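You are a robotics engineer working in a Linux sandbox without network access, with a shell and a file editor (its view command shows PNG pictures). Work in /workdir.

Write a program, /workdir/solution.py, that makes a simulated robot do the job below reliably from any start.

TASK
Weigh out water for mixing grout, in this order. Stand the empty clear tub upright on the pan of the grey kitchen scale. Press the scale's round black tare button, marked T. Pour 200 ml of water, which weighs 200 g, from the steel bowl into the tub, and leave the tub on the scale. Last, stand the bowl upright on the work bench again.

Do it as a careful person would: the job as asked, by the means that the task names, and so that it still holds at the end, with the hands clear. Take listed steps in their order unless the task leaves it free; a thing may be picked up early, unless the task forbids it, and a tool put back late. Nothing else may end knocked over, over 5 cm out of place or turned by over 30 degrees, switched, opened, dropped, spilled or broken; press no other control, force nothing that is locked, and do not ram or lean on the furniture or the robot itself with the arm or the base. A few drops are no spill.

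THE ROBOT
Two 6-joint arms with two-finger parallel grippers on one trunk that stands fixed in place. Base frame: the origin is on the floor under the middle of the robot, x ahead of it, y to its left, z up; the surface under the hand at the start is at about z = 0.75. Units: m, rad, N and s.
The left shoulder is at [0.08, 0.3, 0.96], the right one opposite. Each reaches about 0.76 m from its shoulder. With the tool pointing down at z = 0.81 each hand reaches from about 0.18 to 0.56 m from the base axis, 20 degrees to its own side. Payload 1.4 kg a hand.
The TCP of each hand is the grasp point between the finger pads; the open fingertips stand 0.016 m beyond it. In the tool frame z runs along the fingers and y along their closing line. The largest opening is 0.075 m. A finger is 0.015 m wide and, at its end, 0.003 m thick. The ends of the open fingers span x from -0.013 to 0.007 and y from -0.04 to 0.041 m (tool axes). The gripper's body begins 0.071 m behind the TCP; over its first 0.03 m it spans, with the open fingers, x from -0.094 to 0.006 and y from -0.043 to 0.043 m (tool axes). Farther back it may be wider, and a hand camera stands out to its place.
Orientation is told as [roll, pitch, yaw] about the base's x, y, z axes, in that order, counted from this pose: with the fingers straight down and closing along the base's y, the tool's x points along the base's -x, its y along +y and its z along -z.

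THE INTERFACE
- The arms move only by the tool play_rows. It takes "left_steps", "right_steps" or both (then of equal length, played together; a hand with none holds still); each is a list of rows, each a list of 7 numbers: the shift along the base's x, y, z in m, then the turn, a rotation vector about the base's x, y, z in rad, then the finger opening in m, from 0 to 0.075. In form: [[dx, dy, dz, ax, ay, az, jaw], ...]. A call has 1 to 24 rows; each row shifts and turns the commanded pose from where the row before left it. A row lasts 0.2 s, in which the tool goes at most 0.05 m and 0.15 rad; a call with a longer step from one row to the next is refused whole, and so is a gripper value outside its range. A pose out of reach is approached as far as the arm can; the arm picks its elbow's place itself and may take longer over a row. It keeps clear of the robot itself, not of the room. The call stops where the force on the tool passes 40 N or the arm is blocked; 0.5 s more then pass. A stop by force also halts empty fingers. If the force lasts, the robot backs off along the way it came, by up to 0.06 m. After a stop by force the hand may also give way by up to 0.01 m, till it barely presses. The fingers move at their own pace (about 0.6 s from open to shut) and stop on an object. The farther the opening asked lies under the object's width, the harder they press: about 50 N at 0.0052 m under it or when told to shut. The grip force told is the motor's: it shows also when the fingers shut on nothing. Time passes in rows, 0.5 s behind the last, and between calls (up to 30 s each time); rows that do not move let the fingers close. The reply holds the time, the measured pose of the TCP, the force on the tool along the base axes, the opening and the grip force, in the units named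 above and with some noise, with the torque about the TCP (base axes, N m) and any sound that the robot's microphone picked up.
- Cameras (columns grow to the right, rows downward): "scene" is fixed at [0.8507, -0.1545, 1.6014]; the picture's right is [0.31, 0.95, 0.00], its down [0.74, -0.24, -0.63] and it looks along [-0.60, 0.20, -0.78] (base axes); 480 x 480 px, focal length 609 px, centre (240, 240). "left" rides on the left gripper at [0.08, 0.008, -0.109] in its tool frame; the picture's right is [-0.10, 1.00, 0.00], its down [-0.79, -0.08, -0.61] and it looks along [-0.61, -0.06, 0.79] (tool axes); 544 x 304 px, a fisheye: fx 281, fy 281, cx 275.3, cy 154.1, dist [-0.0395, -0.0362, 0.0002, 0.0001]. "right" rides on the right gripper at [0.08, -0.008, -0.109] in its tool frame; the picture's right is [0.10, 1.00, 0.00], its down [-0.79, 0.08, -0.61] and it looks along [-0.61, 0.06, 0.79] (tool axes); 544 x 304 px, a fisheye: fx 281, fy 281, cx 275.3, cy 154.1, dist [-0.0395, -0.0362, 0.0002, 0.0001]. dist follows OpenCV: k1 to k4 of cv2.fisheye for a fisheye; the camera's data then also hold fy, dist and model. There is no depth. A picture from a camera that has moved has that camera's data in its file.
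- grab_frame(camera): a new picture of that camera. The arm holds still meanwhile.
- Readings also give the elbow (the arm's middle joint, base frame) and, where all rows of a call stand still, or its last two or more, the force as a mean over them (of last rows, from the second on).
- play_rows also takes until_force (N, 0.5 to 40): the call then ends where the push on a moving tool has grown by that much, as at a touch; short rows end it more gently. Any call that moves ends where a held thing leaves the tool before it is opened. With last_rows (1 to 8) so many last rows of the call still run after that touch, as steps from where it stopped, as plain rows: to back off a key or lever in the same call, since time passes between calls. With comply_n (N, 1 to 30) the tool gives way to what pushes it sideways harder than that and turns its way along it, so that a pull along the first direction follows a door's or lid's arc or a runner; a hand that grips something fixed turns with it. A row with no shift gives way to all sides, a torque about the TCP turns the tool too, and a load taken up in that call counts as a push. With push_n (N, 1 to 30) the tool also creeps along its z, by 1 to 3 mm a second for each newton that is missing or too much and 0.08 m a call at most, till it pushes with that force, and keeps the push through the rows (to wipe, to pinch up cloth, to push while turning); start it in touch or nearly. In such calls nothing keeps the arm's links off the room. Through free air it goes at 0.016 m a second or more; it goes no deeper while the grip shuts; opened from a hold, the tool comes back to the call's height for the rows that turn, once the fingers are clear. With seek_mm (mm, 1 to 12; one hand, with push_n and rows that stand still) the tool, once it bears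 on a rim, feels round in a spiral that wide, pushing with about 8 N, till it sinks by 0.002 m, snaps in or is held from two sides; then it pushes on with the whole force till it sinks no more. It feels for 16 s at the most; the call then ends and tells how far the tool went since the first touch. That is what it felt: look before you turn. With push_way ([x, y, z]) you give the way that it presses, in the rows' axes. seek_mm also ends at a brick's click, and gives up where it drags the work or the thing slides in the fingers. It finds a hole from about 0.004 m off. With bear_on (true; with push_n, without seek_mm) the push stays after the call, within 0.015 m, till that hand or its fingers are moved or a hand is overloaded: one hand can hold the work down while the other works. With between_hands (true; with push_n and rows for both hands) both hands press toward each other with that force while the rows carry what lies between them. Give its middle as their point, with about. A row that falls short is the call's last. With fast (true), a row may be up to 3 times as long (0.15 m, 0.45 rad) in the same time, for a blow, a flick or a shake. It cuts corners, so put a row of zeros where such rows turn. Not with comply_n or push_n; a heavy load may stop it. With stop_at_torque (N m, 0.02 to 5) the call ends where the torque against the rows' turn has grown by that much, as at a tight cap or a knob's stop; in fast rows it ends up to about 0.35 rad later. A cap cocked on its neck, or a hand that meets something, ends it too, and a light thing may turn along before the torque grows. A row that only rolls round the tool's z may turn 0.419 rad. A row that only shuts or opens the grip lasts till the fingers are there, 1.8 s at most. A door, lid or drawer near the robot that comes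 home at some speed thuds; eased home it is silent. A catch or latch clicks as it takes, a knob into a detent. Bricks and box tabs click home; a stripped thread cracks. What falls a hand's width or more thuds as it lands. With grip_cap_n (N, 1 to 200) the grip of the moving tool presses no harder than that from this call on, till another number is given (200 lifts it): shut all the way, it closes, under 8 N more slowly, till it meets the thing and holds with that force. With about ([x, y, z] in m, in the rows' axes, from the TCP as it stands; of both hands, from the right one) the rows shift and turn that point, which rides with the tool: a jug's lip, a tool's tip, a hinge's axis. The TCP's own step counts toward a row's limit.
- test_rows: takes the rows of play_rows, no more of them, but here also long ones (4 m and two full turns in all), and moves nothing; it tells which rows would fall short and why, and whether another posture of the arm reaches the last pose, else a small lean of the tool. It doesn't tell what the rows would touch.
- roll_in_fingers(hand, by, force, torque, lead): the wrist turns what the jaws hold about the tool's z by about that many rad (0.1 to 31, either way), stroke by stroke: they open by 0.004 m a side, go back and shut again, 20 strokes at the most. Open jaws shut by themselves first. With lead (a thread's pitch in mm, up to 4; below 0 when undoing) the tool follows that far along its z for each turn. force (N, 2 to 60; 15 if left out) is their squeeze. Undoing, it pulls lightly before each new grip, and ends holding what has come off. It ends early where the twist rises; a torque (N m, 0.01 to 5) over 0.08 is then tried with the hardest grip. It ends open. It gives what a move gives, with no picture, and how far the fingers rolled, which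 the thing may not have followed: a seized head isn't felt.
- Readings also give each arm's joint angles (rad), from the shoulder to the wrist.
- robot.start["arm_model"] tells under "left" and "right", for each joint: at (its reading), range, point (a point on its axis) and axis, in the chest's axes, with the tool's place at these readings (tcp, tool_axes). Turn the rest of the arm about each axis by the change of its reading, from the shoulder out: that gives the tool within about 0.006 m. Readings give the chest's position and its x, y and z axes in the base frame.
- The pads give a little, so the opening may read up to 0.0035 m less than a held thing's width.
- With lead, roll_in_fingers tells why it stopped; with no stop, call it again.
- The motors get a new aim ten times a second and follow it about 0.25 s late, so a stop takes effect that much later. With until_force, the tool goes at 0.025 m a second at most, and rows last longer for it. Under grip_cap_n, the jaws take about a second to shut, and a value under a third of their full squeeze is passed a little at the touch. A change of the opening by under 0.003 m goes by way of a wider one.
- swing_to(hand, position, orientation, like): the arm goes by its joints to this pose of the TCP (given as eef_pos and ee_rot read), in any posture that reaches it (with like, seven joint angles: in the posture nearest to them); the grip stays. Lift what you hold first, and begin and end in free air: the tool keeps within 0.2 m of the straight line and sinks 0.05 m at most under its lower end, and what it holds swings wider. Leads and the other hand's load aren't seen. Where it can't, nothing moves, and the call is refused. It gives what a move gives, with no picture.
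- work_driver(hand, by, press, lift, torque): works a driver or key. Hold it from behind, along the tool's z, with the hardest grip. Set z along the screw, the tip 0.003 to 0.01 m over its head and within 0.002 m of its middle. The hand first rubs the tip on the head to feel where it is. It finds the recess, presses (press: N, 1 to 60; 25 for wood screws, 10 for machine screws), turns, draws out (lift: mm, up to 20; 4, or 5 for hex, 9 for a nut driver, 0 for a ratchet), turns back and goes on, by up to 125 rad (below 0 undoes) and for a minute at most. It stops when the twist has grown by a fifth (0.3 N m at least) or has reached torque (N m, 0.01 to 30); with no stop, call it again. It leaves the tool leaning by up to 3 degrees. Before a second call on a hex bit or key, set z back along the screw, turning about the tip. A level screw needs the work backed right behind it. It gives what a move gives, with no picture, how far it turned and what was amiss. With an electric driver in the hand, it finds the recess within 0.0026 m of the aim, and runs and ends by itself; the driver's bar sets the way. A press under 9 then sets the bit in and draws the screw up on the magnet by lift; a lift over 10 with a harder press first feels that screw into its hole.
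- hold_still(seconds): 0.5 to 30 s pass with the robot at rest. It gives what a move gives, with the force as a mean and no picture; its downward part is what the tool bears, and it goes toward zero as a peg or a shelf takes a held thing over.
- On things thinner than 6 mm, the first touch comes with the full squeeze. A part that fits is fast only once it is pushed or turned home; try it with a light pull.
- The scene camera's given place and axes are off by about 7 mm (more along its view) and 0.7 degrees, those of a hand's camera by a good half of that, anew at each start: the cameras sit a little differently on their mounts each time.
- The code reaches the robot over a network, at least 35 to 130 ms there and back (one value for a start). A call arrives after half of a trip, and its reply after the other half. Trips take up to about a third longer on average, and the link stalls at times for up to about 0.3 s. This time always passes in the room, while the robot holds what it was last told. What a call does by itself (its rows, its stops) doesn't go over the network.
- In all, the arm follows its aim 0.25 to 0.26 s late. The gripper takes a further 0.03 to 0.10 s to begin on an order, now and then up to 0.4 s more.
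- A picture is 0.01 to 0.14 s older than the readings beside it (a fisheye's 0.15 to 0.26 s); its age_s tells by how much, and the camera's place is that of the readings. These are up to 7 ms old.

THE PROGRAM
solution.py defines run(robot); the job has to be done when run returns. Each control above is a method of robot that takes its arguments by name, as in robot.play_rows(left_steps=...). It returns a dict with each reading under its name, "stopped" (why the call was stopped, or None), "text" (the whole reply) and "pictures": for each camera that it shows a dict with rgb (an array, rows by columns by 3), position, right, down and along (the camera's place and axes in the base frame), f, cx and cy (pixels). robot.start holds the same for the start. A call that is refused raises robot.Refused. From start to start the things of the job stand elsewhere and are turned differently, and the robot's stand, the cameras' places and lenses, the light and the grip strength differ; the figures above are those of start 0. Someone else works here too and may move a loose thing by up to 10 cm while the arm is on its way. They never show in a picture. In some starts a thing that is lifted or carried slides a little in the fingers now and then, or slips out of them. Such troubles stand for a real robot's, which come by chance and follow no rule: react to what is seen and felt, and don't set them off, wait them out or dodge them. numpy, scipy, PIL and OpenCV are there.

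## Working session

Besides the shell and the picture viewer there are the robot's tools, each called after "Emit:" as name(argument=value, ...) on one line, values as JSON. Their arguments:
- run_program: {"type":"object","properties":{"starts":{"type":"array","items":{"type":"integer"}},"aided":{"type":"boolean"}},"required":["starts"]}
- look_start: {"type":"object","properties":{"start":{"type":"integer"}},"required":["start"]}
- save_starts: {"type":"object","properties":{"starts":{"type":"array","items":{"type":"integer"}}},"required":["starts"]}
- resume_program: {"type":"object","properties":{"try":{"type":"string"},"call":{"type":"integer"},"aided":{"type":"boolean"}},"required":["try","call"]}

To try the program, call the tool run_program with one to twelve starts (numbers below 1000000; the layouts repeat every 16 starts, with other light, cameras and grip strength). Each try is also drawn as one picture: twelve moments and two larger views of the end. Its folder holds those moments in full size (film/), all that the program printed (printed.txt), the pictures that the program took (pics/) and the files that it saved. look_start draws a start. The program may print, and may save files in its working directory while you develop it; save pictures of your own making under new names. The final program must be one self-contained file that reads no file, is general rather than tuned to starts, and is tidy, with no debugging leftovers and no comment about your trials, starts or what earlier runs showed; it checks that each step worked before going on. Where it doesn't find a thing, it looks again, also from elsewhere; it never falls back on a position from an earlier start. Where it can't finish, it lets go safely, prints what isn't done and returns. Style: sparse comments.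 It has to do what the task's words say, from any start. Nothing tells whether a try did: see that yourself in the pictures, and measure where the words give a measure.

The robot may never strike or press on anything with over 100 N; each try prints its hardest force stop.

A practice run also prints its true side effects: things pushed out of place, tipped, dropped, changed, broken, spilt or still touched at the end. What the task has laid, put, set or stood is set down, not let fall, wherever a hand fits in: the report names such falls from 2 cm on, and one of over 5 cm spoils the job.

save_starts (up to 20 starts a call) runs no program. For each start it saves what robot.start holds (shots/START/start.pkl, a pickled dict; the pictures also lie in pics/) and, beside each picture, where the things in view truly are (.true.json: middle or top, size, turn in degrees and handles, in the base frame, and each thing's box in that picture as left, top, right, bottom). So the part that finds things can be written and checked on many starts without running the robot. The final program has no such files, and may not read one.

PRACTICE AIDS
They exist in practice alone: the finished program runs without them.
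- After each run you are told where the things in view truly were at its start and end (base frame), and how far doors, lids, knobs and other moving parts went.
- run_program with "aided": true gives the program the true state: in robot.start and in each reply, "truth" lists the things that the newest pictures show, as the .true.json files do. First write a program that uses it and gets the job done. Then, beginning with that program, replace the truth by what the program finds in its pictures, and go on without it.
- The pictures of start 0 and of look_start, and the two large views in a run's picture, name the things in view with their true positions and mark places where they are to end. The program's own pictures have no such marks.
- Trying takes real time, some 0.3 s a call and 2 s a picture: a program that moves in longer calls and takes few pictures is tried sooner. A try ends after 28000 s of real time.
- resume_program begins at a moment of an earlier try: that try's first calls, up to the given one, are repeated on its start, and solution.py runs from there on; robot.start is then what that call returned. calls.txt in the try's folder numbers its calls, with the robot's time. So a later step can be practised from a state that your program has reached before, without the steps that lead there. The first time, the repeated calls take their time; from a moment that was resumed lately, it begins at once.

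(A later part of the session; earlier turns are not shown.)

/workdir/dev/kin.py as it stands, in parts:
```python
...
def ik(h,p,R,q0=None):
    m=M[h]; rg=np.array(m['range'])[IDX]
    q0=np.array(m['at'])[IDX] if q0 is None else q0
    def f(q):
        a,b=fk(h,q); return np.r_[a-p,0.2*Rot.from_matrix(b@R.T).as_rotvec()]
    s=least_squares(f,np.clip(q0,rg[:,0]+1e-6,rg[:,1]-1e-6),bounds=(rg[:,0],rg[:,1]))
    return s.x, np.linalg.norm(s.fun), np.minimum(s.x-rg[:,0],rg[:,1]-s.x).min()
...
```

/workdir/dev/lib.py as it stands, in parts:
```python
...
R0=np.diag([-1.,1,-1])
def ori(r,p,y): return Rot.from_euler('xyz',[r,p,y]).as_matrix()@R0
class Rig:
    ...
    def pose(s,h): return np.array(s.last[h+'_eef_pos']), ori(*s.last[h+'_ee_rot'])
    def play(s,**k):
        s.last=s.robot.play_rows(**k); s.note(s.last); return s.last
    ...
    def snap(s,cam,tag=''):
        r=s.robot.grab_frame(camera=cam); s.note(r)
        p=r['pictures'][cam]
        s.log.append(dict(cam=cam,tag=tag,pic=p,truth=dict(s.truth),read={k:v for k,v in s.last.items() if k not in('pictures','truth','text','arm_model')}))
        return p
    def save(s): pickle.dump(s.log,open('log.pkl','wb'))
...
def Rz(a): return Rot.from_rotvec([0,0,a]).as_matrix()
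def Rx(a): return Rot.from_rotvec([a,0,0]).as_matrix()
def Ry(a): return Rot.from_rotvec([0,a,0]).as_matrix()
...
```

Emit:
run_program(starts=[3])

```text
start 3: the program ran to its end; ended at 38 s after 34 calls; force stops 0; side effects: none; picture: runs/005_start3/film.png
truly, at the start (base frame, m): reject tub middle [0.337, 0.205, 0.808], turned 121.0 degrees; kitchen scale pan top [0.438, -0.02, 0.768], turned -90.0 degrees; kitchen scale tare button middle [0.334, -0.075, 0.769], slid to -0.0 (shut 0.0, open 0.002); water bowl middle [0.357, -0.229, 0.795], turned 171.0 degrees; work bench top [0.598, 0.187, 0.75], turned -90.0 degrees; sponge middle [0.565, -0.375, 0.766]; mosaic sample board middle [0.595, -0.205, 0.756], turned -90.0 degrees; marble chip middle [0.515, -0.1, 0.752], turned 120.0 degrees; red cover mould middle [0.668, 0.285, 0.754], turned -90.0 degrees; kitchen scale middle [0.42, -0.02, 0.759], turned -90.0 degrees; marble chip middle [0.725, -0.235, 0.752], turned -20.0 degrees; marble tile middle [0.637, 0.539, 0.756], turned 97.0 degrees; marble tile middle [0.631, 0.59, 0.756], turned 7.0 degrees; marble tile middle [0.688, 0.545, 0.756], turned 97.0 degrees; marble tile middle [0.625, 0.641, 0.756], turned -83.0 degrees; marble tile middle [0.681, 0.596, 0.756], turned 97.0 degrees
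truly, at the end (base frame, m): reject tub middle [0.337, 0.205, 0.808], turned 121.0 degrees; kitchen scale pan top [0.438, -0.02, 0.768], turned -90.0 degrees; kitchen scale tare button middle [0.334, -0.075, 0.769], slid to -0.0 (shut 0.0, open 0.002); water bowl middle [0.357, -0.229, 0.795], turned 171.0 degrees; work bench top [0.598, 0.187, 0.75], turned -90.0 degrees; sponge middle [0.565, -0.375, 0.766]; mosaic sample board middle [0.595, -0.205, 0.756], turned -90.0 degrees; marble chip middle [0.515, -0.1, 0.752], turned 120.0 degrees; kitchen scale middle [0.42, -0.02, 0.759], turned -90.0 degrees; marble tile middle [0.637, 0.539, 0.756], turned 97.0 degrees; marble tile middle [0.631, 0.59, 0.756], turned 7.0 degrees; marble tile middle [0.625, 0.641, 0.756], turned -83.0 degrees; marble chip middle [0.725, -0.235, 0.752], turned -20.0 degrees; marble tile middle [0.688, 0.545, 0.756], turned 97.0 degrees; red cover mould middle [0.668, 0.285, 0.754], turned -90.0 degrees; marble tile middle [0.681, 0.596, 0.756], turned 97.0 degrees
truly, parts that move: kitchen scale tare button slides from 0 (shut) to 2 (open) mm: -0 at the start, -0 to -0 on the way, -0 at the end
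e commanded pose now lies on the row's line, as far along as the tool got 
t: 23.4
left_eef_pos: [0.3696, 0.4514, 0.7669]
left_ee_rot: [0.017, -0.007, 0.0]
left_contact_force: [-0.2, -0.3, 1.1]
left_moment: [-0.01, 0.06, 0.02]
left_finger_gap: 0.0751
left_gripper_force: 0.1
left_joint angles: [-0.4, 0.675, 0.0, 1.815, 0.635, 1.585, -0.4]
left_elbow: [0.2294, 0.37, 1.167]
right_eef_pos: [0.3974, -0.2967, 0.8844]
right_ee_rot: [0.007, 0.0, 0.01]
right_contact_force: [-0.1, 0.0, 0.4]
right_moment: [0.01, -0.02, 0.0]
right_finger_gap: 0.0752
right_gripper_force: 0.0
right_joint angles: [0.007, 0.468, 0.0, 1.628, 1.044, 1.564, -0.003]
right_elbow: [0.199, -0.2988, 1.1938]
left joints allow a turn about the tool's z of: [1.571, -2.618]
chest position: [-0.0, 0.0001, 0.9601]
chest axes: [[1.0, 0.0, 0.0], [0.0, 1.0, 0.0], [0.0, 0.0, 1.0]]
stopped in row 3 (left hand): the force on the tool changed by as much as was asked; the commanded pose now lies on the row's line, as far along as the tool got
zero 24.1 [0.37  0.451 0.767] err mm [ 1.5  0.9 -0.5] mrad [ 4. -9.  0.] F [0.5, -0.4, 1.0]  
up 25.2 [0.37  0.451 0.817] err mm [ 0.2 -0.1 -8.2] mrad [-1.  3. -2.] F [-0.3, 0.4, -3.3]  
up 26.2 [0.37  0.451 0.867] err mm [-1.  -0.6 -9.4] mrad [-1.  3. -2.] F [-0.8, -0.1, -1.7]  
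 27.4 [0.36 0.45 0.8 ] err mm [2.9 0.6 1.5] mrad [ 16. -19.   2.] F [2.2, 0.9, 1.5]  
press 28.2 [0.36 0.45 0.78] err mm [2.6 0.8 1.2] mrad [ 14. -18.   2.] F [1.0, 0.7, 3.2]  
press 29.0 [0.36  0.45  0.775] err mm [2.  1.9 1. ] mrad [ 14. -18.   2.] F [0.0, 0.3, 1.5]  
press 29.8 [0.36 0.45 0.77] err mm [2.9 1.6 1.4] mrad [ 14. -16.   2.] F [0.9, 0.3, 1.9]  
press 30.5 [0.36  0.45  0.765] err mm [3.9 2.2 2. ] mrad [ 16. -19.   0.] F [-0.9, -0.8, 3.8]  
press 31.3 [0.36 0.45 0.76] err mm [3.8 2.6 5.9] mrad [ 16. -19.   2.] F [0.0, -0.6, 5.2]  
press 32.1 [0.36  0.45  0.755] err mm [ 3.9  2.2 10.6] mrad [ 16. -19.   0.] F [-1.9, -1.5, 8.2]  
press 32.9 [0.36 0.45 0.75] err mm [ 3.8  2.4 15.2] mrad [ 16. -19.   2.] F [-3.1, -1.7, 11.8]  
press 33.6 [0.36  0.45  0.745] err mm [ 3.8  2.4 19.8] mrad [ 16. -19.   0.] F [-3.7, -2.0, 14.0]  
press 34.4 [0.36 0.45 0.74] err mm [ 3.8  2.7 24.5] mrad [ 16. -19.   2.] F [-4.2, -3.0, 16.5]  
press 35.2 [0.36  0.45  0.735] err mm [ 3.7  3.  29.2] mrad [ 14. -14.   2.] F [-4.9, -3.1, 18.8]  
 36.4 [0.36 0.45 0.8 ] err mm [-4.  -0.4 -8.8] mrad [3. 8. 2.] F [-0.3, -0.9, -4.1]  
 37.8 [0.36 0.45 0.9 ] err mm [-1.8  0.2 -6.5] mrad [5. 5. 2.] F [-2.9, -2.2, -2.1]
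```

```bash
cd /workdir; head -19 runs/005_start3/printed.txt | cut -c1-330
```

```text
 1.2 [0.4  0.3  0.96] err mm [-2.3  0.2 -7.6] mrad [-7. 17.  0.] F [-0.7, 0.0, -2.1]  
 2.6 [0.3  0.3  0.96] err mm [ 0.1 -0.2  0.4] mrad [-7.  7.  0.] F [4.8, 0.5, 2.2]  
 4.0 [0.4  0.3  0.96] err mm [-0.3  0.6  1.8] mrad [-7. -7. -0.] F [-6.9, -0.5, -2.3]  
 5.3 [0.4  0.4  0.96] err mm [-0.1 -0.7  0.9] mrad [-4. -7.  4.] F [-6.2, -2.1, -2.1]  
 6.7 [0.4  0.3  0.96] err mm [ 1.5 -0.6 -3.9] mrad [-7. 12. -2.] F [2.0, 1.3, -0.5]  
 7.7 [0.4  0.3  0.92] err mm [ 1.2 -0.2  0.2] mrad [-7.  2. -2.] F [7.3, -0.5, 2.2]  
 8.7 [0.4  0.3  0.96] err mm [-0.4  0.1 -7.8] mrad [-7. 19. -2.] F [0.5, -0.2, -2.4]  
 9.8 [0.4  0.3  0.96] err mm [ 1.  -0.1 -2.7] mrad [-6.  4. -5.] F [6.7, 0.6, 1.6]  
 10.8 [0.4  0.3  0.96] err mm [-0.3  0.1 -4.8] mrad [ 7. 17.  4.] F [-1.6, 0.1, -2.0]  
 12.0 [0.4  0.3  0.96] err mm [ 0.7  0.1 -1.8] mrad [4. 9. 1.] F [7.1, 0.1, 1.7]  
 13.1 [0.4  0.3  0.96] err mm [-1.3  0.3  1.5] mrad [ 3. -7.  0.] F [-9.1, -0.7, -3.8]  
 14.5 [0.4  0.3  0.96] err mm [ 1.7 -0.5  1.4] mrad [ 4. -4. -7.] F [4.7, -0.5, 1.9]  
 15.9 [0.4  0.3  0.96] err mm [-2.1  0.9  0.6] mrad [3. 0. 7.] F [-1.9, 0.0, -1.0]  
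out of reach 17.1 [0.4  0.3  1.08] err mm [ -2.4   1.  -71.2] mrad [ 2. -7.  5.] F [-5.3, 0.3, -2.9]  
back 18.7 [0.4  0.3  0.96] err mm [  2.3   1.1 -64.9] mrad [  1. -14.   5.] F [3.3, 0.2, 2.2]  
 20.5 [0.4  0.45 0.96] err mm [ -0.7   1.3 -68.5] mrad [ 7. -7.  2.] F [-6.0, -2.5, -1.1]  
 22.2 [0.36 0.45 0.8 ] err mm [ 11.    3.1 -35.7] mrad [ 19. -17.   0.] F [3.2, -2.9, 20.7]  
touch 23.4 [0.36 0.45 0.74] err mm [ 9.6  1.4 26.9] mrad [17. -7.  0.] F [-0.2, -0.3, 1.1] stopped in row 3 (left hand): the force on the tool changed by as much as was asked; the commanded pose now lies on the row's line, as far along as the tool got 
t: 23.4
```

```bash
cd /workdir/dev; cat > s1.py <<'E'
from kin import *
from lib import Rx,Ry,Rz
import itertools
# bowl frame: centre of rim; pour direction +y; grasp on -y side
def tool(C,az,tilt,pitch,lean=0.26):
    B=Rz(az-np.pi/2)@Rx(-tilt)
    return C+B@np.array([0,-0.085,-0.02]), B@Rx(lean)@Ry(pitch)@R0
def pour(T,az,tilt,pitch):
    d=np.array([np.cos(az),np.sin(az),0]); lip=T-0.025*d+[0,0,0.884+max(0.05,0.12-0.09*tilt)]
    B=Rz(az-np.pi/2)@Rx(-tilt)
    return tool(lip-B@np.array([0,0.095,0]),az,tilt,pitch)
print(tool(np.array([0.35,-0.3,0.84]),np.pi/2,0,0))
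for az in (60,75,90,105):
  for pitch in (-0.2,-0.35,-0.5,-0.65):
    o=[]
    for T in ([0.438,-0.02,0],[0.438,-0.07,0],[0.488,-0.02,0],[0.55,-0.02,0]):
        m=[]
        for tilt in (0,0.5,0.7,0.9,1.1):
            q,e,mg=ik('right',*pour(np.array(T),np.radians(az),tilt,pitch)); m.append(mg if e<1e-3 else -e)
        o.append('%.2f(%.2f)'%(min(m[:4]),m[4]))
    g=[]
    for C in ([0.3,-0.38,0.84],[0.3,-0.22,.84],[0.5,-0.45,.84],[0.55,-0.25,.84]):
        q,e,mg=ik('right',*tool(np.array(C),np.radians(az),0,pitch)); g.append('%.2f'%(mg if e<1e-3 else -e))
    print(az,pitch,o,g)
E
python3 s1.py
```

```text
(array([ 0.35 , -0.385,  0.82 ]), array([[-1.        ,  0.        ,  0.        ],
       [ 0.        ,  0.96638998,  0.25708055],
       [ 0.        ,  0.25708055, -0.96638998]]))
60 -0.2 ['-0.10(-0.14)', '-0.08(-0.12)', '-0.10(-0.14)', '-0.11(-0.15)'] ['0.73', '0.37', '0.71', '0.92']
60 -0.35 ['-0.08(-0.12)', '-0.07(-0.11)', '-0.08(-0.12)', '-0.09(-0.13)'] ['0.58', '0.25', '0.98', '1.15']
60 -0.5 ['-0.07(-0.11)', '-0.05(-0.09)', '-0.07(-0.10)', '-0.07(-0.11)'] ['0.44', '0.13', '1.25', '1.13']
60 -0.65 ['-0.05(-0.09)', '-0.03(-0.07)', '-0.05(-0.08)', '-0.05(-0.09)'] ['0.29', '0.02', '1.09', '0.97']
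75 -0.2 ['-0.07(-0.11)', '-0.06(-0.09)', '-0.08(-0.11)', '-0.09(-0.12)'] ['0.88', '0.51', '0.48', '0.75']
75 -0.35 ['-0.05(-0.09)', '-0.03(-0.07)', '-0.05(-0.09)', '-0.07(-0.10)'] ['0.74', '0.37', '0.78', '1.03']
75 -0.5 ['-0.03(-0.07)', '-0.01(-0.05)', '-0.03(-0.07)', '-0.04(-0.07)'] ['0.60', '0.23', '1.06', '1.29']
75 -0.65 ['-0.01(-0.04)', '0.08(-0.02)', '-0.01(-0.04)', '-0.02(-0.05)'] ['0.47', '0.09', '1.11', '1.10']
90 -0.2 ['-0.05(-0.08)', '-0.03(-0.06)', '-0.06(-0.08)', '-0.07(-0.09)'] ['0.81', '0.66', '0.05', '0.52']
90 -0.35 ['-0.02(-0.05)', '-0.01(-0.03)', '-0.03(-0.06)', '-0.05(-0.07)'] ['0.90', '0.51', '0.52', '0.84']
90 -0.5 ['0.01(-0.03)', '0.20(-0.01)', '-0.01(-0.03)', '-0.03(-0.04)'] ['0.77', '0.37', '0.81', '1.13']
90 -0.65 ['0.32(-0.00)', '0.49(0.24)', '0.31(-0.00)', '-0.00(-0.02)'] ['0.65', '0.22', '0.98', '1.22']
105 -0.2 ['-0.03(-0.05)', '-0.01(-0.03)', '-0.04(-0.05)', '-0.07(-0.07)'] ['0.70', '0.81', '-0.02', '-0.00']
105 -0.35 ['-0.00(-0.02)', '0.17(-0.00)', '-0.02(-0.03)', '-0.04(-0.05)'] ['0.82', '0.67', '-0.00', '0.58']
105 -0.5 ['0.33(0.11)', '0.48(0.36)', '0.22(-0.00)', '-0.02(-0.03)'] ['0.94', '0.53', '0.49', '0.90']
105 -0.65 ['0.65(0.52)', '0.76(0.68)', '0.62(0.52)', '0.44(-0.00)'] ['0.84', '0.38', '0.76', '1.07']
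```

```bash
cd /workdir; cat >> dev/lib.py <<'E'
class Rig2(Rig):
    def __init__(s,robot):
        super().__init__(robot); s.cmd={h:s.pose(h) for h in ('left','right')}
        for h in s.jaw: s.jaw[h]=0.075 if robot.start[h+'_gripper_force']<3 else 0.0
    def path(s,v=0.03,w=0.1,kw={},hold=0,**paths):
        rows={}
        for h,pts in paths.items():
            p0,R_=s.cmd[h]; rows[h]=[]
            for p,R in pts:
                a=np.array(p)-p0; b=Rot.from_matrix(R@R_.T).as_rotvec()
                n=int(max(1,np.ceil(max(np.linalg.norm(a)/v,np.linalg.norm(b)/w))))
                rows[h]+=[[*map(float,a/n),*map(float,b/n),s.jaw[h]]]*n; p0,R_=np.array(p,float),R
            s.cmd[h]=(p0,R_)
        n=max(map(len,rows.values()))+hold
        for h in rows: rows[h]+=[[0]*6+[s.jaw[h]]]*(n-len(rows[h]))
        for i in range(0,n,24):
            r=s.play(**{h+'_steps':rows[h][i:i+24] for h in rows},**kw)
            extra=[l for l in r['text'].split('\n') if not l.startswith(('t:','left_','right_','chest','left j','right j'))]
            if extra: print('   !',extra)
            if r['stopped']:
                for h in rows: s.cmd[h]=s.pose(h)
                break
        return r
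    def go(s,v=0.03,w=0.1,kw={},hold=0,**g): return s.path(v=v,w=w,kw=kw,hold=hold,**{h:[x] for h,x in g.items()})
    def grip(s,h,j,**kw):
        s.jaw[h]=j; return s.play(**{h+'_steps':[[0]*6+[j]]},**kw)
    def err(s,h):
        p,R=s.pose(h); return np.round((p-s.cmd[h][0])*1000,1),np.round(Rot.from_matrix(R@s.cmd[h][1].T).as_rotvec()*1000)
def show(g,h,tag,*names):
    r=g.last
    print(tag,'t',r['t'],r[h+'_eef_pos'],'err',*g.err(h),'F',r[h+'_contact_force'],'M',r[h+'_moment'],'gap',r[h+'_finger_gap'],r[h+'_gripper_force'],*[ {k:v for k,v in g.truth[n].items() if k not in('name','size','handles','moves','axis','shut_open')} for n in names])
E
cat > solution.py <<'E'
import sys; sys.path.insert(0,'/workdir/dev')
from lib import *
def run(robot):
    g=Rig2(robot)
    try: job(g)
    finally: g.save()
def job(g):
    tub=g.truth['reject tub']; T=np.array(tub['centre']); S=np.array(g.truth['kitchen scale']['centre'])
    D=ori(0,0,0); up=np.array([0,0,1.])
    yaw=np.radians(tub['yaw'])
    k=int(round((np.pi/2-yaw)/(np.pi/2))); a=yaw+k*np.pi/2; half=0.088 if k%2==0 else 0.081
    hold=Rx(-0.12)@Ry(-0.35)@R0
    n=np.array([np.cos(a),np.sin(a),0]); R=Rz(a-np.pi/2)@hold
    G=T+n*(half-0.011); G[2]=0.866-0.022
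    g.go(left=([0.36,0.3,0.96],D),right=([0.33,-0.35,0.98],D))
    g.go(left=(G+[0,0,0.07],R))
    g.go(left=(G,R),v=0.015); show(g,'left','down','reject tub')
    g.grip('left',0,grip_cap_n=25); g.snap('scene');show(g,'left','shut','reject tub')
    g.go(left=(G+[0,0,0.065],R),v=0.015); g.snap('scene');show(g,'left','up','reject tub')
    G2=S+[0.02,half-0.011,0]; G2[2]=G[2]+0.018
    g.go(left=(G2+[0,0,0.047],hold),v=0.02); g.snap('scene');show(g,'left','over','reject tub')
    g.go(right=([S[0]-0.14,S[1]-0.08,0.85],ori(0,0,0.0))); g.snap('right')
    g.go(left=(G2+[0,0,0.015],hold),v=0.01); g.snap('right'); show(g,'left','lower','reject tub')
    for i in range(4):
        g.go(left=(G2+[0,0,0.008-0.007*i],hold),v=0.004); g.snap('right'); show(g,'left','lower','reject tub')
    g.grip('left',0.05); g.snap('right');show(g,'left','open','reject tub')
    g.path(left=[(G2+[0,0,0.07],hold),([0.33,0.25,0.95],D)],v=0.02); g.snap('right','placed'); g.snap('scene');show(g,'left','clear','reject tub')
    b=np.array(g.truth['kitchen scale tare button']['handles'][0]); P=ori(0,-0.75,0)
    tip=P@np.array([0.003,0,0.016]); g.jaw['right']=0
    g.go(right=(b-tip+[-0.03,0,0.06],P)); g.snap('right','above')
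    g.go(right=(b-tip+[0,0,0.02],P),v=0.01); g.snap('right'); g.snap('scene'); g.snap('left'); show(g,'right','above','kitchen scale tare button')
    for i in range(5):
        g.go(right=(b-tip+[0,0,0.006-0.004*i],P),v=0.004); g.snap('right'); show(g,'right','press','kitchen scale tare button')
    g.go(right=(b-tip+[-0.03,0,0.06],P),v=0.015); g.snap('right','tared')
    C=np.array(g.truth['water bowl']['centre']); C[2]=0.84
    az=np.radians(105); lean=0.33
    def tool(C,tilt):
        B=Rz(az-np.pi/2)@Rx(-tilt)
        return C+B@np.array([0,-0.087,-0.02]), B@Rx(lean)@Ry(-0.65)@R0
    Gb,Rb=tool(C,0); g.jaw['right']=0.05
    g.path(right=[(b+[-0.04,-0.03,0.16],P),(Gb+[0,0,0.09],Rb)])
    view=(S+[-0.141,-0.02,0.815-S[2]],ori(0,0,-np.pi/2)); g.jaw['left']=0
    g.path(left=[([view[0][0],0.15,0.95],view[1]),(view[0]+[0,0,0.1],view[1]),view]); g.snap('left','view'); g.snap('scene'); g.snap('right')
    g.go(right=(Gb-Rb[:,2]*0.05,Rb),v=0.015); g.snap('right')
    g.go(right=(Gb,Rb),v=0.01); g.snap('right'); show(g,'right','at','water bowl')
    g.grip('right',0); g.snap('right'); show(g,'right','shut','water bowl')
    for i in range(4):
        g.go(right=(Gb+up*0.02*(i+1),Rb),v=0.005); g.snap('right'); show(g,'right','lift','water bowl')
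    g.go(right=(Gb+up*0.19,Rb),v=0.01); g.snap('right'); g.snap('scene'); show(g,'right','lift','water bowl')
    print('calls so far',g.last['t'])
E
```

```text
(no output)
```

Emit:
run_program(starts=[3], aided=true)

```text
start 3: the program ran to its end; ended at 63 s after 67 calls; force stops 0; side effects: none; picture: runs/006_start3/film.png
truly, at the start (base frame, m): reject tub middle [0.337, 0.205, 0.808], turned 121.0 degrees; kitchen scale pan top [0.438, -0.02, 0.768], turned -90.0 degrees; kitchen scale tare button middle [0.334, -0.075, 0.769], slid to -0.0 (shut 0.0, open 0.002); water bowl middle [0.357, -0.229, 0.795], turned 171.0 degrees; work bench top [0.598, 0.187, 0.75], turned -90.0 degrees; sponge middle [0.565, -0.375, 0.766]; mosaic sample board middle [0.595, -0.205, 0.756], turned -90.0 degrees; marble chip middle [0.515, -0.1, 0.752], turned 120.0 degrees; red cover mould middle [0.668, 0.285, 0.754], turned -90.0 degrees; kitchen scale middle [0.42, -0.02, 0.759], turned -90.0 degrees; marble chip middle [0.725, -0.235, 0.752], turned -20.0 degrees; marble tile middle [0.637, 0.539, 0.756], turned 97.0 degrees; marble tile middle [0.631, 0.59, 0.756], turned 7.0 degrees; marble tile middle [0.688, 0.545, 0.756], turned 97.0 degrees; marble tile middle [0.625, 0.641, 0.756], turned -83.0 degrees; marble tile middle [0.681, 0.596, 0.756], turned 97.0 degrees
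truly, at the end (base frame, m): reject tub middle [0.425, 0.28, 0.808], turned 117.0 degrees; kitchen scale pan top [0.438, -0.02, 0.768], turned -90.0 degrees; kitchen scale tare button middle [0.334, -0.075, 0.769], slid to -0.0 (shut 0.0, open 0.002); water bowl middle [0.357, -0.229, 0.795], turned 171.0 degrees; work bench top [0.598, 0.187, 0.75], turned -90.0 degrees; kitchen scale middle [0.42, -0.02, 0.759], turned -90.0 degrees; mosaic sample board middle [0.595, -0.205, 0.756], turned -90.0 degrees; sponge middle [0.565, -0.375, 0.766]
truly, parts that move: kitchen scale tare button slides from 0 (shut) to 2 (open) mm: -0 at the start, -0 to -0 on the way, -0 at the end
ot's body; short by 0.003 m and 0.0 rad)"]
press t 32.9 [0.2939, -0.0751, 0.8421] err [-31.4  -0.1  51.3] [-4. 12. -0.] F [1.8, 1.9, -1.2] M [-0.04, 0.04, 0.05] gap 0.0 43.5 {'centre': [0.334, -0.075, 0.769], 'now': -0.0}
press t 34.0 [0.2938, -0.0753, 0.8417] err [-31.5  -0.3  54.9] [-3. 12. -1.] F [2.1, 1.4, 0.5] M [-0.02, 0.07, 0.03] gap 0.0 43.4 {'centre': [0.334, -0.075, 0.769], 'now': -0.0}
press t 35.1 [0.2938, -0.0753, 0.8417] err [-31.5  -0.3  58.9] [-3. 12. -1.] F [0.7, 2.3, -0.8] M [-0.05, 0.08, 0.06] gap 0.0 44.1 {'centre': [0.334, -0.075, 0.769], 'now': -0.0}
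press t 36.1 [0.2937, -0.0753, 0.8417] err [-31.6  -0.3  62.9] [-3. 12. -1.] F [2.1, 2.2, -0.3] M [-0.08, 0.06, 0.06] gap 0.0 44.0 {'centre': [0.334, -0.075, 0.769], 'now': -0.0}
press t 37.2 [0.2937, -0.0753, 0.8417] err [-31.6  -0.3  66.9] [-3. 12. -1.] F [1.7, 2.0, 0.2] M [-0.03, 0.06, 0.07] gap 0.0 44.1 {'centre': [0.334, -0.075, 0.769], 'now': -0.0}
at t 52.2 [0.3497, -0.3129, 0.893] err [-29.8   0.1  73. ] [ 3. -8.  5.] F [-0.4, -1.4, 2.4] M [0.06, 0.04, 0.07] gap 0.0501 0.2 {'centre': [0.357, -0.229, 0.795], 'yaw': 171.0, 'tilt': 0, 'foot_top_z': [0.75, 0.84]}
shut t 53.5 [0.3492, -0.3131, 0.8919] err [-30.3  -0.1  71.9] [ 2. -6.  0.] F [-0.2, -1.0, 0.1] M [0.04, 0.0, 0.0] gap 0.0001 41.9 {'centre': [0.357, -0.229, 0.795], 'yaw': 171.0, 'tilt': 0, 'foot_top_z': [0.75, 0.84]}
lift t 55.1 [0.3465, -0.3118, 0.9055] err [-33.    1.2  65.5] [ 8. 11.  1.] F [-0.5, -0.5, -3.0] M [0.01, -0.04, 0.04] gap 0.0001 41.8 {'centre': [0.357, -0.229, 0.795], 'yaw': 171.0, 'tilt': 0, 'foot_top_z': [0.75, 0.84]}
lift t 56.8 [0.3467, -0.3114, 0.9252] err [-32.8   1.6  65.2] [ 6.  9. -1.] F [-1.5, 0.6, -2.8] M [0.02, -0.07, 0.07] gap 0.0001 41.4 {'centre': [0.357, -0.229, 0.795], 'yaw': 171.0, 'tilt': 0, 'foot_top_z': [0.75, 0.84]}
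lift t 58.2 [0.3476, -0.3119, 0.9448] err [-31.9   1.1  64.8] [ 7. 11.  1.] F [0.4, -0.1, -2.6] M [0.0, -0.02, 0.02] gap 0.0001 42.0 {'centre': [0.357, -0.229, 0.795], 'yaw': 171.0, 'tilt': 0, 'foot_top_z': [0.75, 0.84]}
lift t 59.9 [0.3467, -0.3117, 0.9647] err [-32.8   1.3  64.7] [ 7. 13. -1.] F [0.8, 0.1, -2.6] M [0.01, -0.09, -0.01] gap 0.0001 42.4 {'centre': [0.357, -0.229, 0.795], 'yaw': 171.0, 'tilt': 0, 'foot_top_z': [0.75, 0.84]}
lift t 63.0 [0.3483, -0.3118, 1.0793] err [-31.2   1.2  69.3] [ 1. -1. -0.] F [-2.4, 1.7, -3.2] M [0.01, -0.03, 0.04] gap 0.0001 41.5 {'centre': [0.357, -0.229, 0.795], 'yaw': 171.0, 'tilt': 0, 'foot_top_z': [0.75, 0.84]}
calls so far 63.0
```

```bash
cd /workdir; head -20 runs/006_start3/printed.txt | cut -c1-420
```

```text
down t 5.2 [0.3232, 0.262, 0.8696] err [25.9 -9.  25.6] [ -42. -115.   -9.] F [-3.5, 2.5, 16.2] M [-0.35, -0.3, -0.16] gap 0.0749 0.0 {'centre': [0.412, 0.284, 0.808], 'yaw': 125.0, 'tilt': 0, 'foot_top_z': [0.75, 0.866]}
shut t 9.8 [0.2976, 0.2707, 0.8448] err [ 0.3 -0.3  0.8] [-3. -6. -2.] F [1.9, 0.2, 0.6] M [-0.03, 0.03, 0.0] gap 0.0001 0.1 {'centre': [0.425, 0.28, 0.808], 'yaw': 117.0, 'tilt': 0, 'foot_top_z': [0.75, 0.866]}
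up t 11.4 [0.295, 0.2713, 0.9054] err [-2.3  0.3 -3.6] [-1. 11. -2.] F [-0.5, 0.7, -2.8] M [-0.02, -0.05, -0.01] gap 0.0001 0.1 {'centre': [0.425, 0.28, 0.808], 'yaw': 117.0, 'tilt': 0, 'foot_top_z': [0.75, 0.866]}
over t 14.7 [0.442, 0.0582, 0.9107] err [2.  1.2 1.7] [-1. -7.  8.] F [-7.7, 5.6, -1.9] M [-0.06, -0.07, 0.0] gap 0.0001 0.0 {'centre': [0.425, 0.28, 0.808], 'yaw': 117.0, 'tilt': 0, 'foot_top_z': [0.75, 0.866]}
lower t 18.8 [0.443, 0.0564, 0.8825] err [ 3.  -0.6  5.5] [ -3. -11.   5.] F [1.4, -0.1, 2.0] M [0.06, 0.03, 0.01] gap 0.0001 0.0 {'centre': [0.425, 0.28, 0.808], 'yaw': 117.0, 'tilt': 0, 'foot_top_z': [0.75, 0.866]}
lower t 19.9 [0.4423, 0.0568, 0.8766] err [ 2.3 -0.2  6.6] [-3. -9.  6.] F [0.2, -0.1, 1.9] M [0.05, 0.04, 0.05] gap 0.0001 0.0 {'centre': [0.425, 0.28, 0.808], 'yaw': 117.0, 'tilt': 0, 'foot_top_z': [0.75, 0.866]}
lower t 21.0 [0.443, 0.0567, 0.8692] err [ 3.  -0.3  6.2] [ -3. -11.   6.] F [0.3, -0.8, 1.8] M [0.09, 0.04, 0.07] gap 0.0001 0.1 {'centre': [0.425, 0.28, 0.808], 'yaw': 117.0, 'tilt': 0, 'foot_top_z': [0.75, 0.866]}
lower t 22.0 [0.4426, 0.0567, 0.8615] err [ 2.6 -0.3  5.5] [-3. -9.  6.] F [0.1, 0.9, 2.4] M [0.06, 0.04, 0.04] gap 0.0001 0.1 {'centre': [0.425, 0.28, 0.808], 'yaw': 117.0, 'tilt': 0, 'foot_top_z': [0.75, 0.866]}
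lower t 23.1 [0.4414, 0.057, 0.8545] err [1.4 0.  5.5] [-3. -9.  4.] F [0.9, 0.5, 1.5] M [0.03, 0.03, 0.0] gap 0.0001 0.1 {'centre': [0.425, 0.28, 0.808], 'yaw': 117.0, 'tilt': 0, 'foot_top_z': [0.75, 0.866]}
open t 24.4 [0.4419, 0.0567, 0.8535] err [ 1.9 -0.3  4.5] [ -3. -11.   4.] F [-0.5, 0.7, 0.0] M [0.0, -0.03, 0.05] gap 0.0505 0.0 {'centre': [0.425, 0.28, 0.808], 'yaw': 117.0, 'tilt': 0, 'foot_top_z': [0.75, 0.866]}
clear t 28.4 [0.333, 0.2495, 0.948] err [ 3.  -0.5 -2. ] [ 0. -5.  2.] F [5.3, -1.8, 0.0] M [-0.02, -0.06, 0.05] gap 0.0505 0.0 {'centre': [0.425, 0.28, 0.808], 'yaw': 117.0, 'tilt': 0, 'foot_top_z': [0.75, 0.866]}
   ! ["right hand out of reach, approached as far as the arm can: row 1 (row 1: the arm would meet the robot's body; short by 0.009 m and 0.0 rad)"]
above t 31.7 [0.294, -0.0751, 0.8422] err [-31.3  -0.1  37.4] [-4. 12. -0.] F [2.2, 1.9, -0.8] M [-0.02, 0.07, 0.07] gap 0.0 43.5 {'centre': [0.334, -0.075, 0.769], 'now': -0.0}
   ! ["right hand out of reach, approached as far as the arm can: row 2 (row 2: the arm would meet the robot's body; short by 0.003 m and 0.0 rad)"]
press t 32.9 [0.2939, -0.0751, 0.8421] err [-31.4  -0.1  51.3] [-4. 12. -0.] F [1.8, 1.9, -1.2] M [-0.04, 0.04, 0.05] gap 0.0 43.5 {'centre': [0.334, -0.075, 0.769], 'now': -0.0}
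press t 34.0 [0.2938, -0.0753, 0.8417] err [-31.5  -0.3  54.9] [-3. 12. -1.] F [2.1, 1.4, 0.5] M [-0.02, 0.07, 0.03] gap 0.0 43.4 {'centre': [0.334, -0.075, 0.769], 'now': -0.0}
press t 35.1 [0.2938, -0.0753, 0.8417] err [-31.5  -0.3  58.9] [-3. 12. -1.] F [0.7, 2.3, -0.8] M [-0.05, 0.08, 0.06] gap 0.0 44.1 {'centre': [0.334, -0.075, 0.769], 'now': -0.0}
press t 36.1 [0.2937, -0.0753, 0.8417] err [-31.6  -0.3  62.9] [-3. 12. -1.] F [2.1, 2.2, -0.3] M [-0.08, 0.06, 0.06] gap 0.0 44.0 {'centre': [0.334, -0.075, 0.769], 'now': -0.0}
press t 37.2 [0.2937, -0.0753, 0.8417] err [-31.6  -0.3  66.9] [-3. 12. -1.] F [1.7, 2.0, 0.2] M [-0.03, 0.06, 0.07] gap 0.0 44.1 {'centre': [0.334, -0.075, 0.769], 'now': -0.0}
at t 52.2 [0.3497, -0.3129, 0.893] err [-29.8   0.1  73. ] [ 3. -8.  5.] F [-0.4, -1.4, 2.4] M [0.06, 0.04, 0.07] gap 0.0501 0.2 {'centre': [0.357, -0.229, 0.795], 'yaw': 171.0, 'tilt': 0, 'foot_top_z': [0.75, 0.84]}
```

View /workdir/runs/006_start3/film.png

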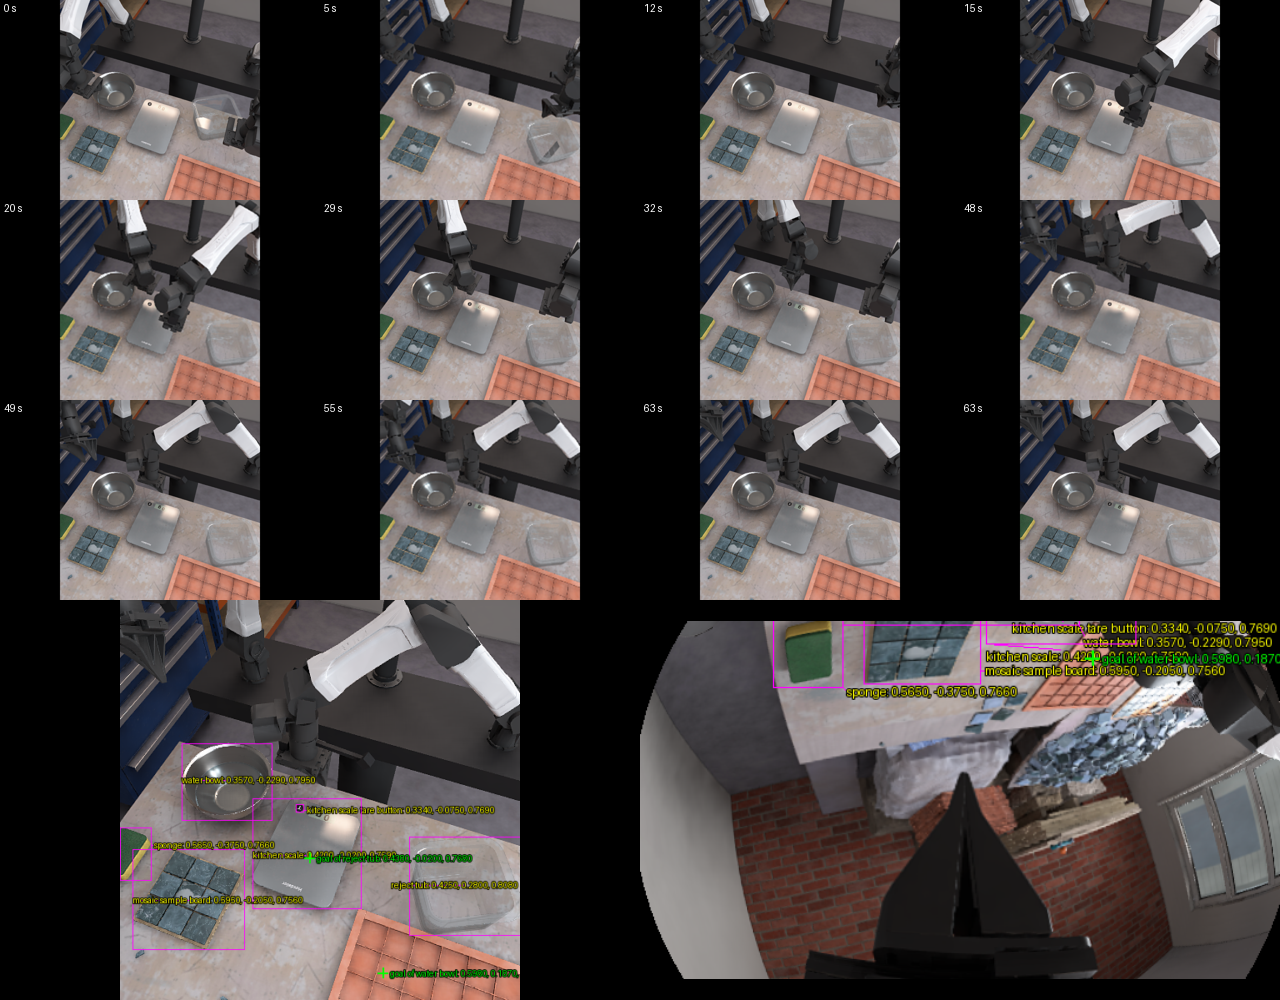

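```bash
cd /workdir; python3 - <<'E'
s=open('dev/lib.py').read()
s=s.replace("            if r['stopped']:\n                for h in rows: s.cmd","            if r['stopped'] or 'out of reach' in r['text']:\n                for h in rows: s.cmd")
open('dev/lib.py','w').write(s)
s=open('solution.py').read()
s=s.replace("""    yaw=np.radians(tub['yaw'])
""","""    g.go(left=([0.36,0.3,0.96],D),right=([0.33,-0.35,0.98],D))
    for pitch in (0,-0.4,-0.75):
      for y in (-0.05,-0.3):
        o=[]
        for z in (0.79,0.85,0.92,0.98):
            lo,hi=0.1,0.36
            for _ in range(5):
                x=(lo+hi)/2
                t=g.robot.test_rows(right_steps=[[0.07,y+0.35,z-0.98,0,pitch,0,0.075],[x-0.4,0,0,0,0,0,0.075]])['text']
                if 'short' in t and 'would fall' in t: lo=x
                else: hi=x
            o.append(round(hi,3))
        print('limit',pitch,y,o)
    print(t)
    g.go(left=([T[0],T[1]+0.05,0.93],D)); g.snap('left')
    tub=g.truth['reject tub']; T=np.array(tub['centre']); print(tub)
    yaw=np.radians(tub['yaw'])
""").replace("""    g.go(left=([0.36,0.3,0.96],D),right=([0.33,-0.35,0.98],D))
    g.go(left=(G+[0,0,0.07],R))
""","""    g.go(left=(G+[0,0,0.07],R)); g.snap('left'); print(g.truth['reject tub'])
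""").replace("[-0.03,0,0.06]","[0,0,0.06]")
open('solution.py','w').write(s)
E
```

```text
(no output)
```

Emit:
run_program(starts=[0], aided=true)

```text
start 0: the program ran to its end; ended at 75 s after 190 calls; force stops 0; side effects: water bowl is still touched; picture: runs/007_start0/film.png
truly, at the start (base frame, m): reject tub middle [0.352, 0.26, 0.808], turned 41.0 degrees; kitchen scale pan top [0.438, -0.07, 0.768], turned -90.0 degrees; kitchen scale tare button middle [0.334, -0.125, 0.769], slid to -0.0 (shut 0.0, open 0.002); water bowl middle [0.333, -0.281, 0.795], turned 82.0 degrees; work bench top [0.598, 0.137, 0.75], turned -90.0 degrees; mosaic sample board middle [0.595, -0.255, 0.756], turned -90.0 degrees; sponge middle [0.565, -0.425, 0.766]; kitchen scale middle [0.42, -0.07, 0.759], turned -90.0 degrees; red cover mould middle [0.668, 0.235, 0.754], turned -90.0 degrees; marble tile middle [0.637, 0.489, 0.756], turned 97.0 degrees; marble tile middle [0.631, 0.54, 0.756], turned 7.0 degrees; marble tile middle [0.688, 0.495, 0.756], turned 97.0 degrees; marble tile middle [0.625, 0.591, 0.756], turned -83.0 degrees; marble tile middle [0.681, 0.546, 0.756], turned 97.0 degrees; marble tile middle [0.739, 0.501, 0.756], turned 7.0 degrees; marble tile middle [0.618, 0.641, 0.756], turned 7.0 degrees
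truly, at the end (base frame, m): reject tub middle [0.458, -0.061, 0.826], turned 1.0 degrees; kitchen scale pan top [0.438, -0.07, 0.768], turned -90.0 degrees; kitchen scale tare button middle [0.334, -0.125, 0.769], slid to -0.0 (shut 0.0, open 0.002); water bowl middle [0.33, -0.304, 0.934], turned 76.0 degrees; work bench top [0.598, 0.137, 0.75], turned -90.0 degrees; kitchen scale middle [0.42, -0.07, 0.759], turned -90.0 degrees; sponge middle [0.565, -0.425, 0.766]; mosaic sample board middle [0.595, -0.255, 0.756], turned -90.0 degrees; marble chip middle [0.725, -0.285, 0.752], turned -20.0 degrees
truly, parts that move: kitchen scale tare button slides from 0 (shut) to 2 (open) mm: -0 at the start, -0 to -0 on the way, -0 at the end
] [ 19. -16.  -3.] F [-1.6, -0.7, 4.2] M [0.03, -0.02, 0.03] gap 0.0001 35.9 {'centre': [0.334, -0.125, 0.769], 'now': -0.0}
press t 46.2 [0.333, -0.1196, 0.7961] err [7.7 5.4 9.3] [ 30. -33.  -6.] F [-1.7, -1.8, 5.4] M [0.1, -0.08, 0.02] gap 0.0001 35.7 {'centre': [0.334, -0.125, 0.769], 'now': -0.0}
press t 47.3 [0.3353, -0.1177, 0.795] err [10.   7.3 12.2] [ 38. -45.  -7.] F [-0.7, -0.5, 4.8] M [0.14, -0.18, 0.05] gap 0.0001 35.8 {'centre': [0.334, -0.125, 0.769], 'now': -0.0}
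press t 48.4 [0.3374, -0.117, 0.7924] err [12.1  8.  13.6] [ 43. -56. -12.] F [-2.9, -1.7, 3.4] M [0.15, -0.26, 0.03] gap 0.0001 36.2 {'centre': [0.334, -0.125, 0.769], 'now': -0.0}
press t 49.4 [0.3384, -0.1163, 0.7904] err [13.1  8.7 15.6] [ 45. -63. -12.] F [-2.6, -1.4, 8.5] M [0.0, -0.04, 0.02] gap 0.0001 35.4 {'centre': [0.334, -0.125, 0.769], 'now': -0.0}
at t 64.6 [0.3554, -0.3672, 0.8239] err [ 0.9 -2.2  3.9] [  3. -10.   3.] F [-1.0, -1.1, 1.0] M [0.08, 0.01, 0.04] gap 0.0501 0.1 {'centre': [0.332, -0.281, 0.795], 'yaw': 80.0, 'tilt': 0, 'foot_top_z': [0.75, 0.84]}
shut t 65.7 [0.3533, -0.3736, 0.8169] err [-1.2 -8.6 -3.1] [-43.   4.   9.] F [1.3, -4.2, -0.4] M [-0.14, 0.03, 0.16] gap 0.0132 49.6 {'centre': [0.333, -0.282, 0.799], 'yaw': 76.0, 'tilt': 7, 'foot_top_z': [0.737, 0.86]}
lift t 67.4 [0.3451, -0.3745, 0.8224] err [ -9.4  -9.5 -17.6] [-63.  43.   2.] F [-0.1, -0.3, -9.1] M [-0.55, -0.21, -0.03] gap 0.0132 50.0 {'centre': [0.324, -0.284, 0.802], 'yaw': 76.0, 'tilt': 7, 'foot_top_z': [0.741, 0.863]}
lift t 69.0 [0.3461, -0.3753, 0.8424] err [ -8.4 -10.3 -17.6] [-65.  43.   3.] F [-0.2, 0.5, -10.4] M [-0.48, -0.23, 0.02] gap 0.0132 49.9 {'centre': [0.325, -0.284, 0.822], 'yaw': 76.0, 'tilt': 7, 'foot_top_z': [0.762, 0.883]}
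lift t 70.5 [0.3461, -0.3755, 0.8621] err [ -8.4 -10.5 -17.9] [-65.  45.   4.] F [0.9, -0.9, -9.7] M [-0.51, -0.24, 0.02] gap 0.0132 49.8 {'centre': [0.324, -0.285, 0.842], 'yaw': 76.0, 'tilt': 7, 'foot_top_z': [0.781, 0.903]}
lift t 72.2 [0.3466, -0.3756, 0.8799] err [ -7.9 -10.6 -20.1] [-65.  45.   4.] F [0.9, -0.6, -8.5] M [-0.52, -0.23, 0.0] gap 0.0132 49.9 {'centre': [0.325, -0.285, 0.86], 'yaw': 76.0, 'tilt': 7, 'foot_top_z': [0.799, 0.92]}
   ! ['the left forearm leant on something, up to 4 N']
lift t 75.2 [0.3512, -0.3866, 0.9807] err [ -3.3 -21.6 -29.3] [-115.   63.   11.] F [1.3, 1.6, -15.8] M [-1.15, -0.35, -0.1] gap 0.0175 50.0 {'centre': [0.33, -0.304, 0.934], 'yaw': 76.0, 'tilt': 11, 'foot_top_z': [0.868, 0.999]}
calls so far 75.2
```

```bash
cd /workdir; head -25 runs/007_start0/printed.txt | cut -c1-260; python3 - <<'E'
import pickle
L=pickle.load(open('runs/007_start0/log.pkl','rb'))
print([(i,l['cam'][0],l['tag'],l['read']['t']) for i,l in enumerate(L)])
E
```

```text
limit 0 -0.05 [0.173, 0.173, 0.108, 0.36]
limit 0 -0.3 [0.206, 0.23, 0.197, 0.124]
limit -0.4 -0.05 [0.303, 0.173, 0.108, 0.108]
limit -0.4 -0.3 [0.303, 0.262, 0.262, 0.173]
limit -0.75 -0.05 [0.328, 0.181, 0.108, 0.108]
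limit -0.75 -0.3 [0.328, 0.262, 0.287, 0.262]
right hand would fall short: row 2 (row 2: the arm would meet the robot's body; short by 0.009 m and 0.0 rad; no clear posture reaches the last pose from here; it does with the tool turned by [-0.14, 0.192, -0.122] rad about the base axes)
{'name': 'reject tub', 'centre': [0.352, 0.26, 0.808], 'size': [0.176, 0.162, 0.116], 'yaw': 41.0, 'tilt': 0, 'foot_top_z': [0.75, 0.866]}
{'name': 'reject tub', 'centre': [0.352, 0.26, 0.808], 'size': [0.176, 0.162, 0.116], 'yaw': 41.0, 'tilt': 0, 'foot_top_z': [0.75, 0.866]}
down t 15.6 [0.3079, 0.311, 0.8466] err [ 1.8 -1.8  2.6] [-4. -3. -4.] F [-0.3, 0.6, 3.0] M [-0.07, 0.09, -0.09] gap 0.075 0.1 {'centre': [0.352, 0.26, 0.808], 'yaw': 41.0, 'tilt': 0, 'foot_top_z': [0.75, 0.866]}
shut t 19.0 [0.3072, 0.3121, 0.8448] err [ 1.1 -0.7  0.8] [-2. -4.  0.] F [0.5, -0.3, 1.1] M [-0.18, 0.04, -0.01] gap 0.0154 23.7 {'centre': [0.353, 0.259, 0.808], 'yaw': 40.0, 'tilt': 0, 'foot_top_z': [0.75, 0.866]}
up t 20.6 [0.2948, 0.3128, 0.8978] err [-11.3  -0.  -11.2] [ 5. 55.  4.] F [0.2, 0.7, -5.0] M [0.09, 0.03, -0.02] gap 0.0152 21.7 {'centre': [0.338, 0.264, 0.855], 'yaw': 41.0, 'tilt': 5, 'foot_top_z': [0.789, 0.922]}
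over t 24.9 [0.4341, 0.0099, 0.9003] err [-5.9  9.9 -8.7] [42. 23.  8.] F [-7.4, 5.6, -4.8] M [0.13, -0.08, 0.07] gap 0.0152 21.8 {'centre': [0.438, -0.05, 0.856], 'yaw': 0.0, 'tilt': 6, 'foot_top_z': [0.79, 0.922]}
lower t 28.8 [0.441, 0.001, 0.8833] err [1.  1.  6.3] [-3. -9.  2.] F [1.6, -0.4, 2.4] M [-0.05, 0.13, 0.02] gap 0.0151 22.1 {'centre': [0.449, -0.057, 0.837], 'yaw': 0.0, 'tilt': 9, 'foot_top_z': [0.762, 0.912]}
lower t 29.9 [0.4427, 0.0007, 0.8791] err [2.7 0.7 9.1] [ -7. -16.   4.] F [-0.5, 0.8, 2.0] M [-0.02, 0.11, 0.02] gap 0.0151 22.4 {'centre': [0.449, -0.058, 0.835], 'yaw': 0.0, 'tilt': 7, 'foot_top_z': [0.763, 0.906]}
lower t 31.0 [0.4438, -0.0002, 0.8708] err [ 3.8 -0.2  7.8] [-12. -16.   8.] F [-2.3, 2.8, 2.5] M [-0.09, 0.06, 0.06] gap 0.015 22.1 {'centre': [0.447, -0.061, 0.83], 'yaw': 0.0, 'tilt': 4, 'foot_top_z': [0.766, 0.893]}
lower t 32.0 [0.4439, -0.0003, 0.8673] err [ 3.9 -0.3 11.3] [-13. -20.   7.] F [-0.3, 2.1, 2.3] M [-0.15, -0.01, 0.01] gap 0.0153 22.1 {'centre': [0.447, -0.062, 0.828], 'yaw': 0.0, 'tilt': 2, 'foot_top_z': [0.767, 0.89]}
lower t 33.1 [0.4442, -0.0016, 0.8637] err [ 4.2 -1.6 14.7] [-20. -22.   7.] F [0.5, 1.0, 4.2] M [-0.21, 0.07, -0.03] gap 0.0153 22.1 {'centre': [0.447, -0.065, 0.827], 'yaw': 0.0, 'tilt': 1, 'foot_top_z': [0.767, 0.886]}
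open t 35.0 [0.4452, -0.0006, 0.8646] err [ 5.2 -0.6 15.6] [-22. -24.   9.] F [-0.2, -0.7, 0.3] M [-0.01, -0.01, -0.01] gap 0.0499 0.1 {'centre': [0.447, -0.065, 0.826], 'yaw': 0.0, 'tilt': 0, 'foot_top_z': [0.768, 0.884]}
clear t 39.5 [0.3311, 0.2462, 0.9491] err [ 1.1 -3.8 -0.9] [0. 0. 2.] F [4.0, -0.6, 1.6] M [-0.04, -0.05, 0.0] gap 0.0499 0.1 {'centre': [0.447, -0.065, 0.826], 'yaw': 0.0, 'tilt': 0, 'foot_top_z': [0.768, 0.884]}
above t 43.5 [0.3269, -0.1241, 0.8075] err [1.6 0.9 2.7] [ 7.  1. -5.] F [-0.2, 0.3, 2.2] M [-0.01, 0.07, -0.03] gap 0.0001 36.0 {'centre': [0.334, -0.125, 0.769], 'now': -0.0}
press t 45.1 [0.3295, -0.1215, 0.7972] err [4.2 3.5 6.4] [ 19. -16.  -3.] F [-1.6, -0.7, 4.2] M [0.03, -0.02, 0.03] gap 0.0001 35.9 {'centre': [0.334, -0.125, 0.769], 'now': -0.0}
press t 46.2 [0.333, -0.1196, 0.7961] err [7.7 5.4 9.3] [ 30. -33.  -6.] F [-1.7, -1.8, 5.4] M [0.1, -0.08, 0.02] gap 0.0001 35.7 {'centre': [0.334, -0.125, 0.769], 'now': -0.0}
press t 47.3 [0.3353, -0.1177, 0.795] err [10.   7.3 12.2] [ 38. -45.  -7.] F [-0.7, -0.5, 4.8] M [0.14, -0.18, 0.05] gap 0.0001 35.8 {'centre': [0.334, -0.125, 0.769], 'now': -0.0}
press t 48.4 [0.3374, -0.117, 0.7924] err [12.1  8.  13.6] [ 43. -56. -12.] F [-2.9, -1.7, 3.4] M [0.15, -0.26, 0.03] gap 0.0001 36.2 {'centre': [0.334, -0.125, 0.769], 'now': -0.0}
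[(0, 'l', '', 11.5), (1, 'l', '', 13.9), (2, 's', '', 19.0), (3, 's', '', 20.6), (4, 's', '', 24.9), (5, 'r', '', 27.4), (6, 'r', '', 28.8), (7, 'r', '', 29.9), (8, 'r', '', 31.0), (9, 'r', '', 32.0), (10, 'r', '', 33.1), (11, 'r', '', 35.0), (12, 'r', 'placed', 39.5), (13, 's', '', 39.5), (14, 'r', 'above', 41.9), (15, 'r', '', 43.5), (16, 's', '', 43.5), (17, 'l', '', 43.5), (18, 'r', '', 45.1), (19, 'r', '', 46.2), (20, 'r', '', 47.3), (21, 'r', '', 48.4), (22, 'r', '', 49.4), (23, 'r', 'tared', 51.1), (24, 'l', 'view', 61.1), (25, 's', '', 61.1), (26, 'r', '', 61.1), (27, 'r', '', 63.0), (28, 'r', '', 64.6), (29, 'r', '', 65.7), (30, 'r', '', 67.4), (31, 'r', '', 69.0), (32, 'r', '', 70.5), (33, 'r', '', 72.2), (34, 'r', '', 75.2), (35, 's', '', 75.2)]
```

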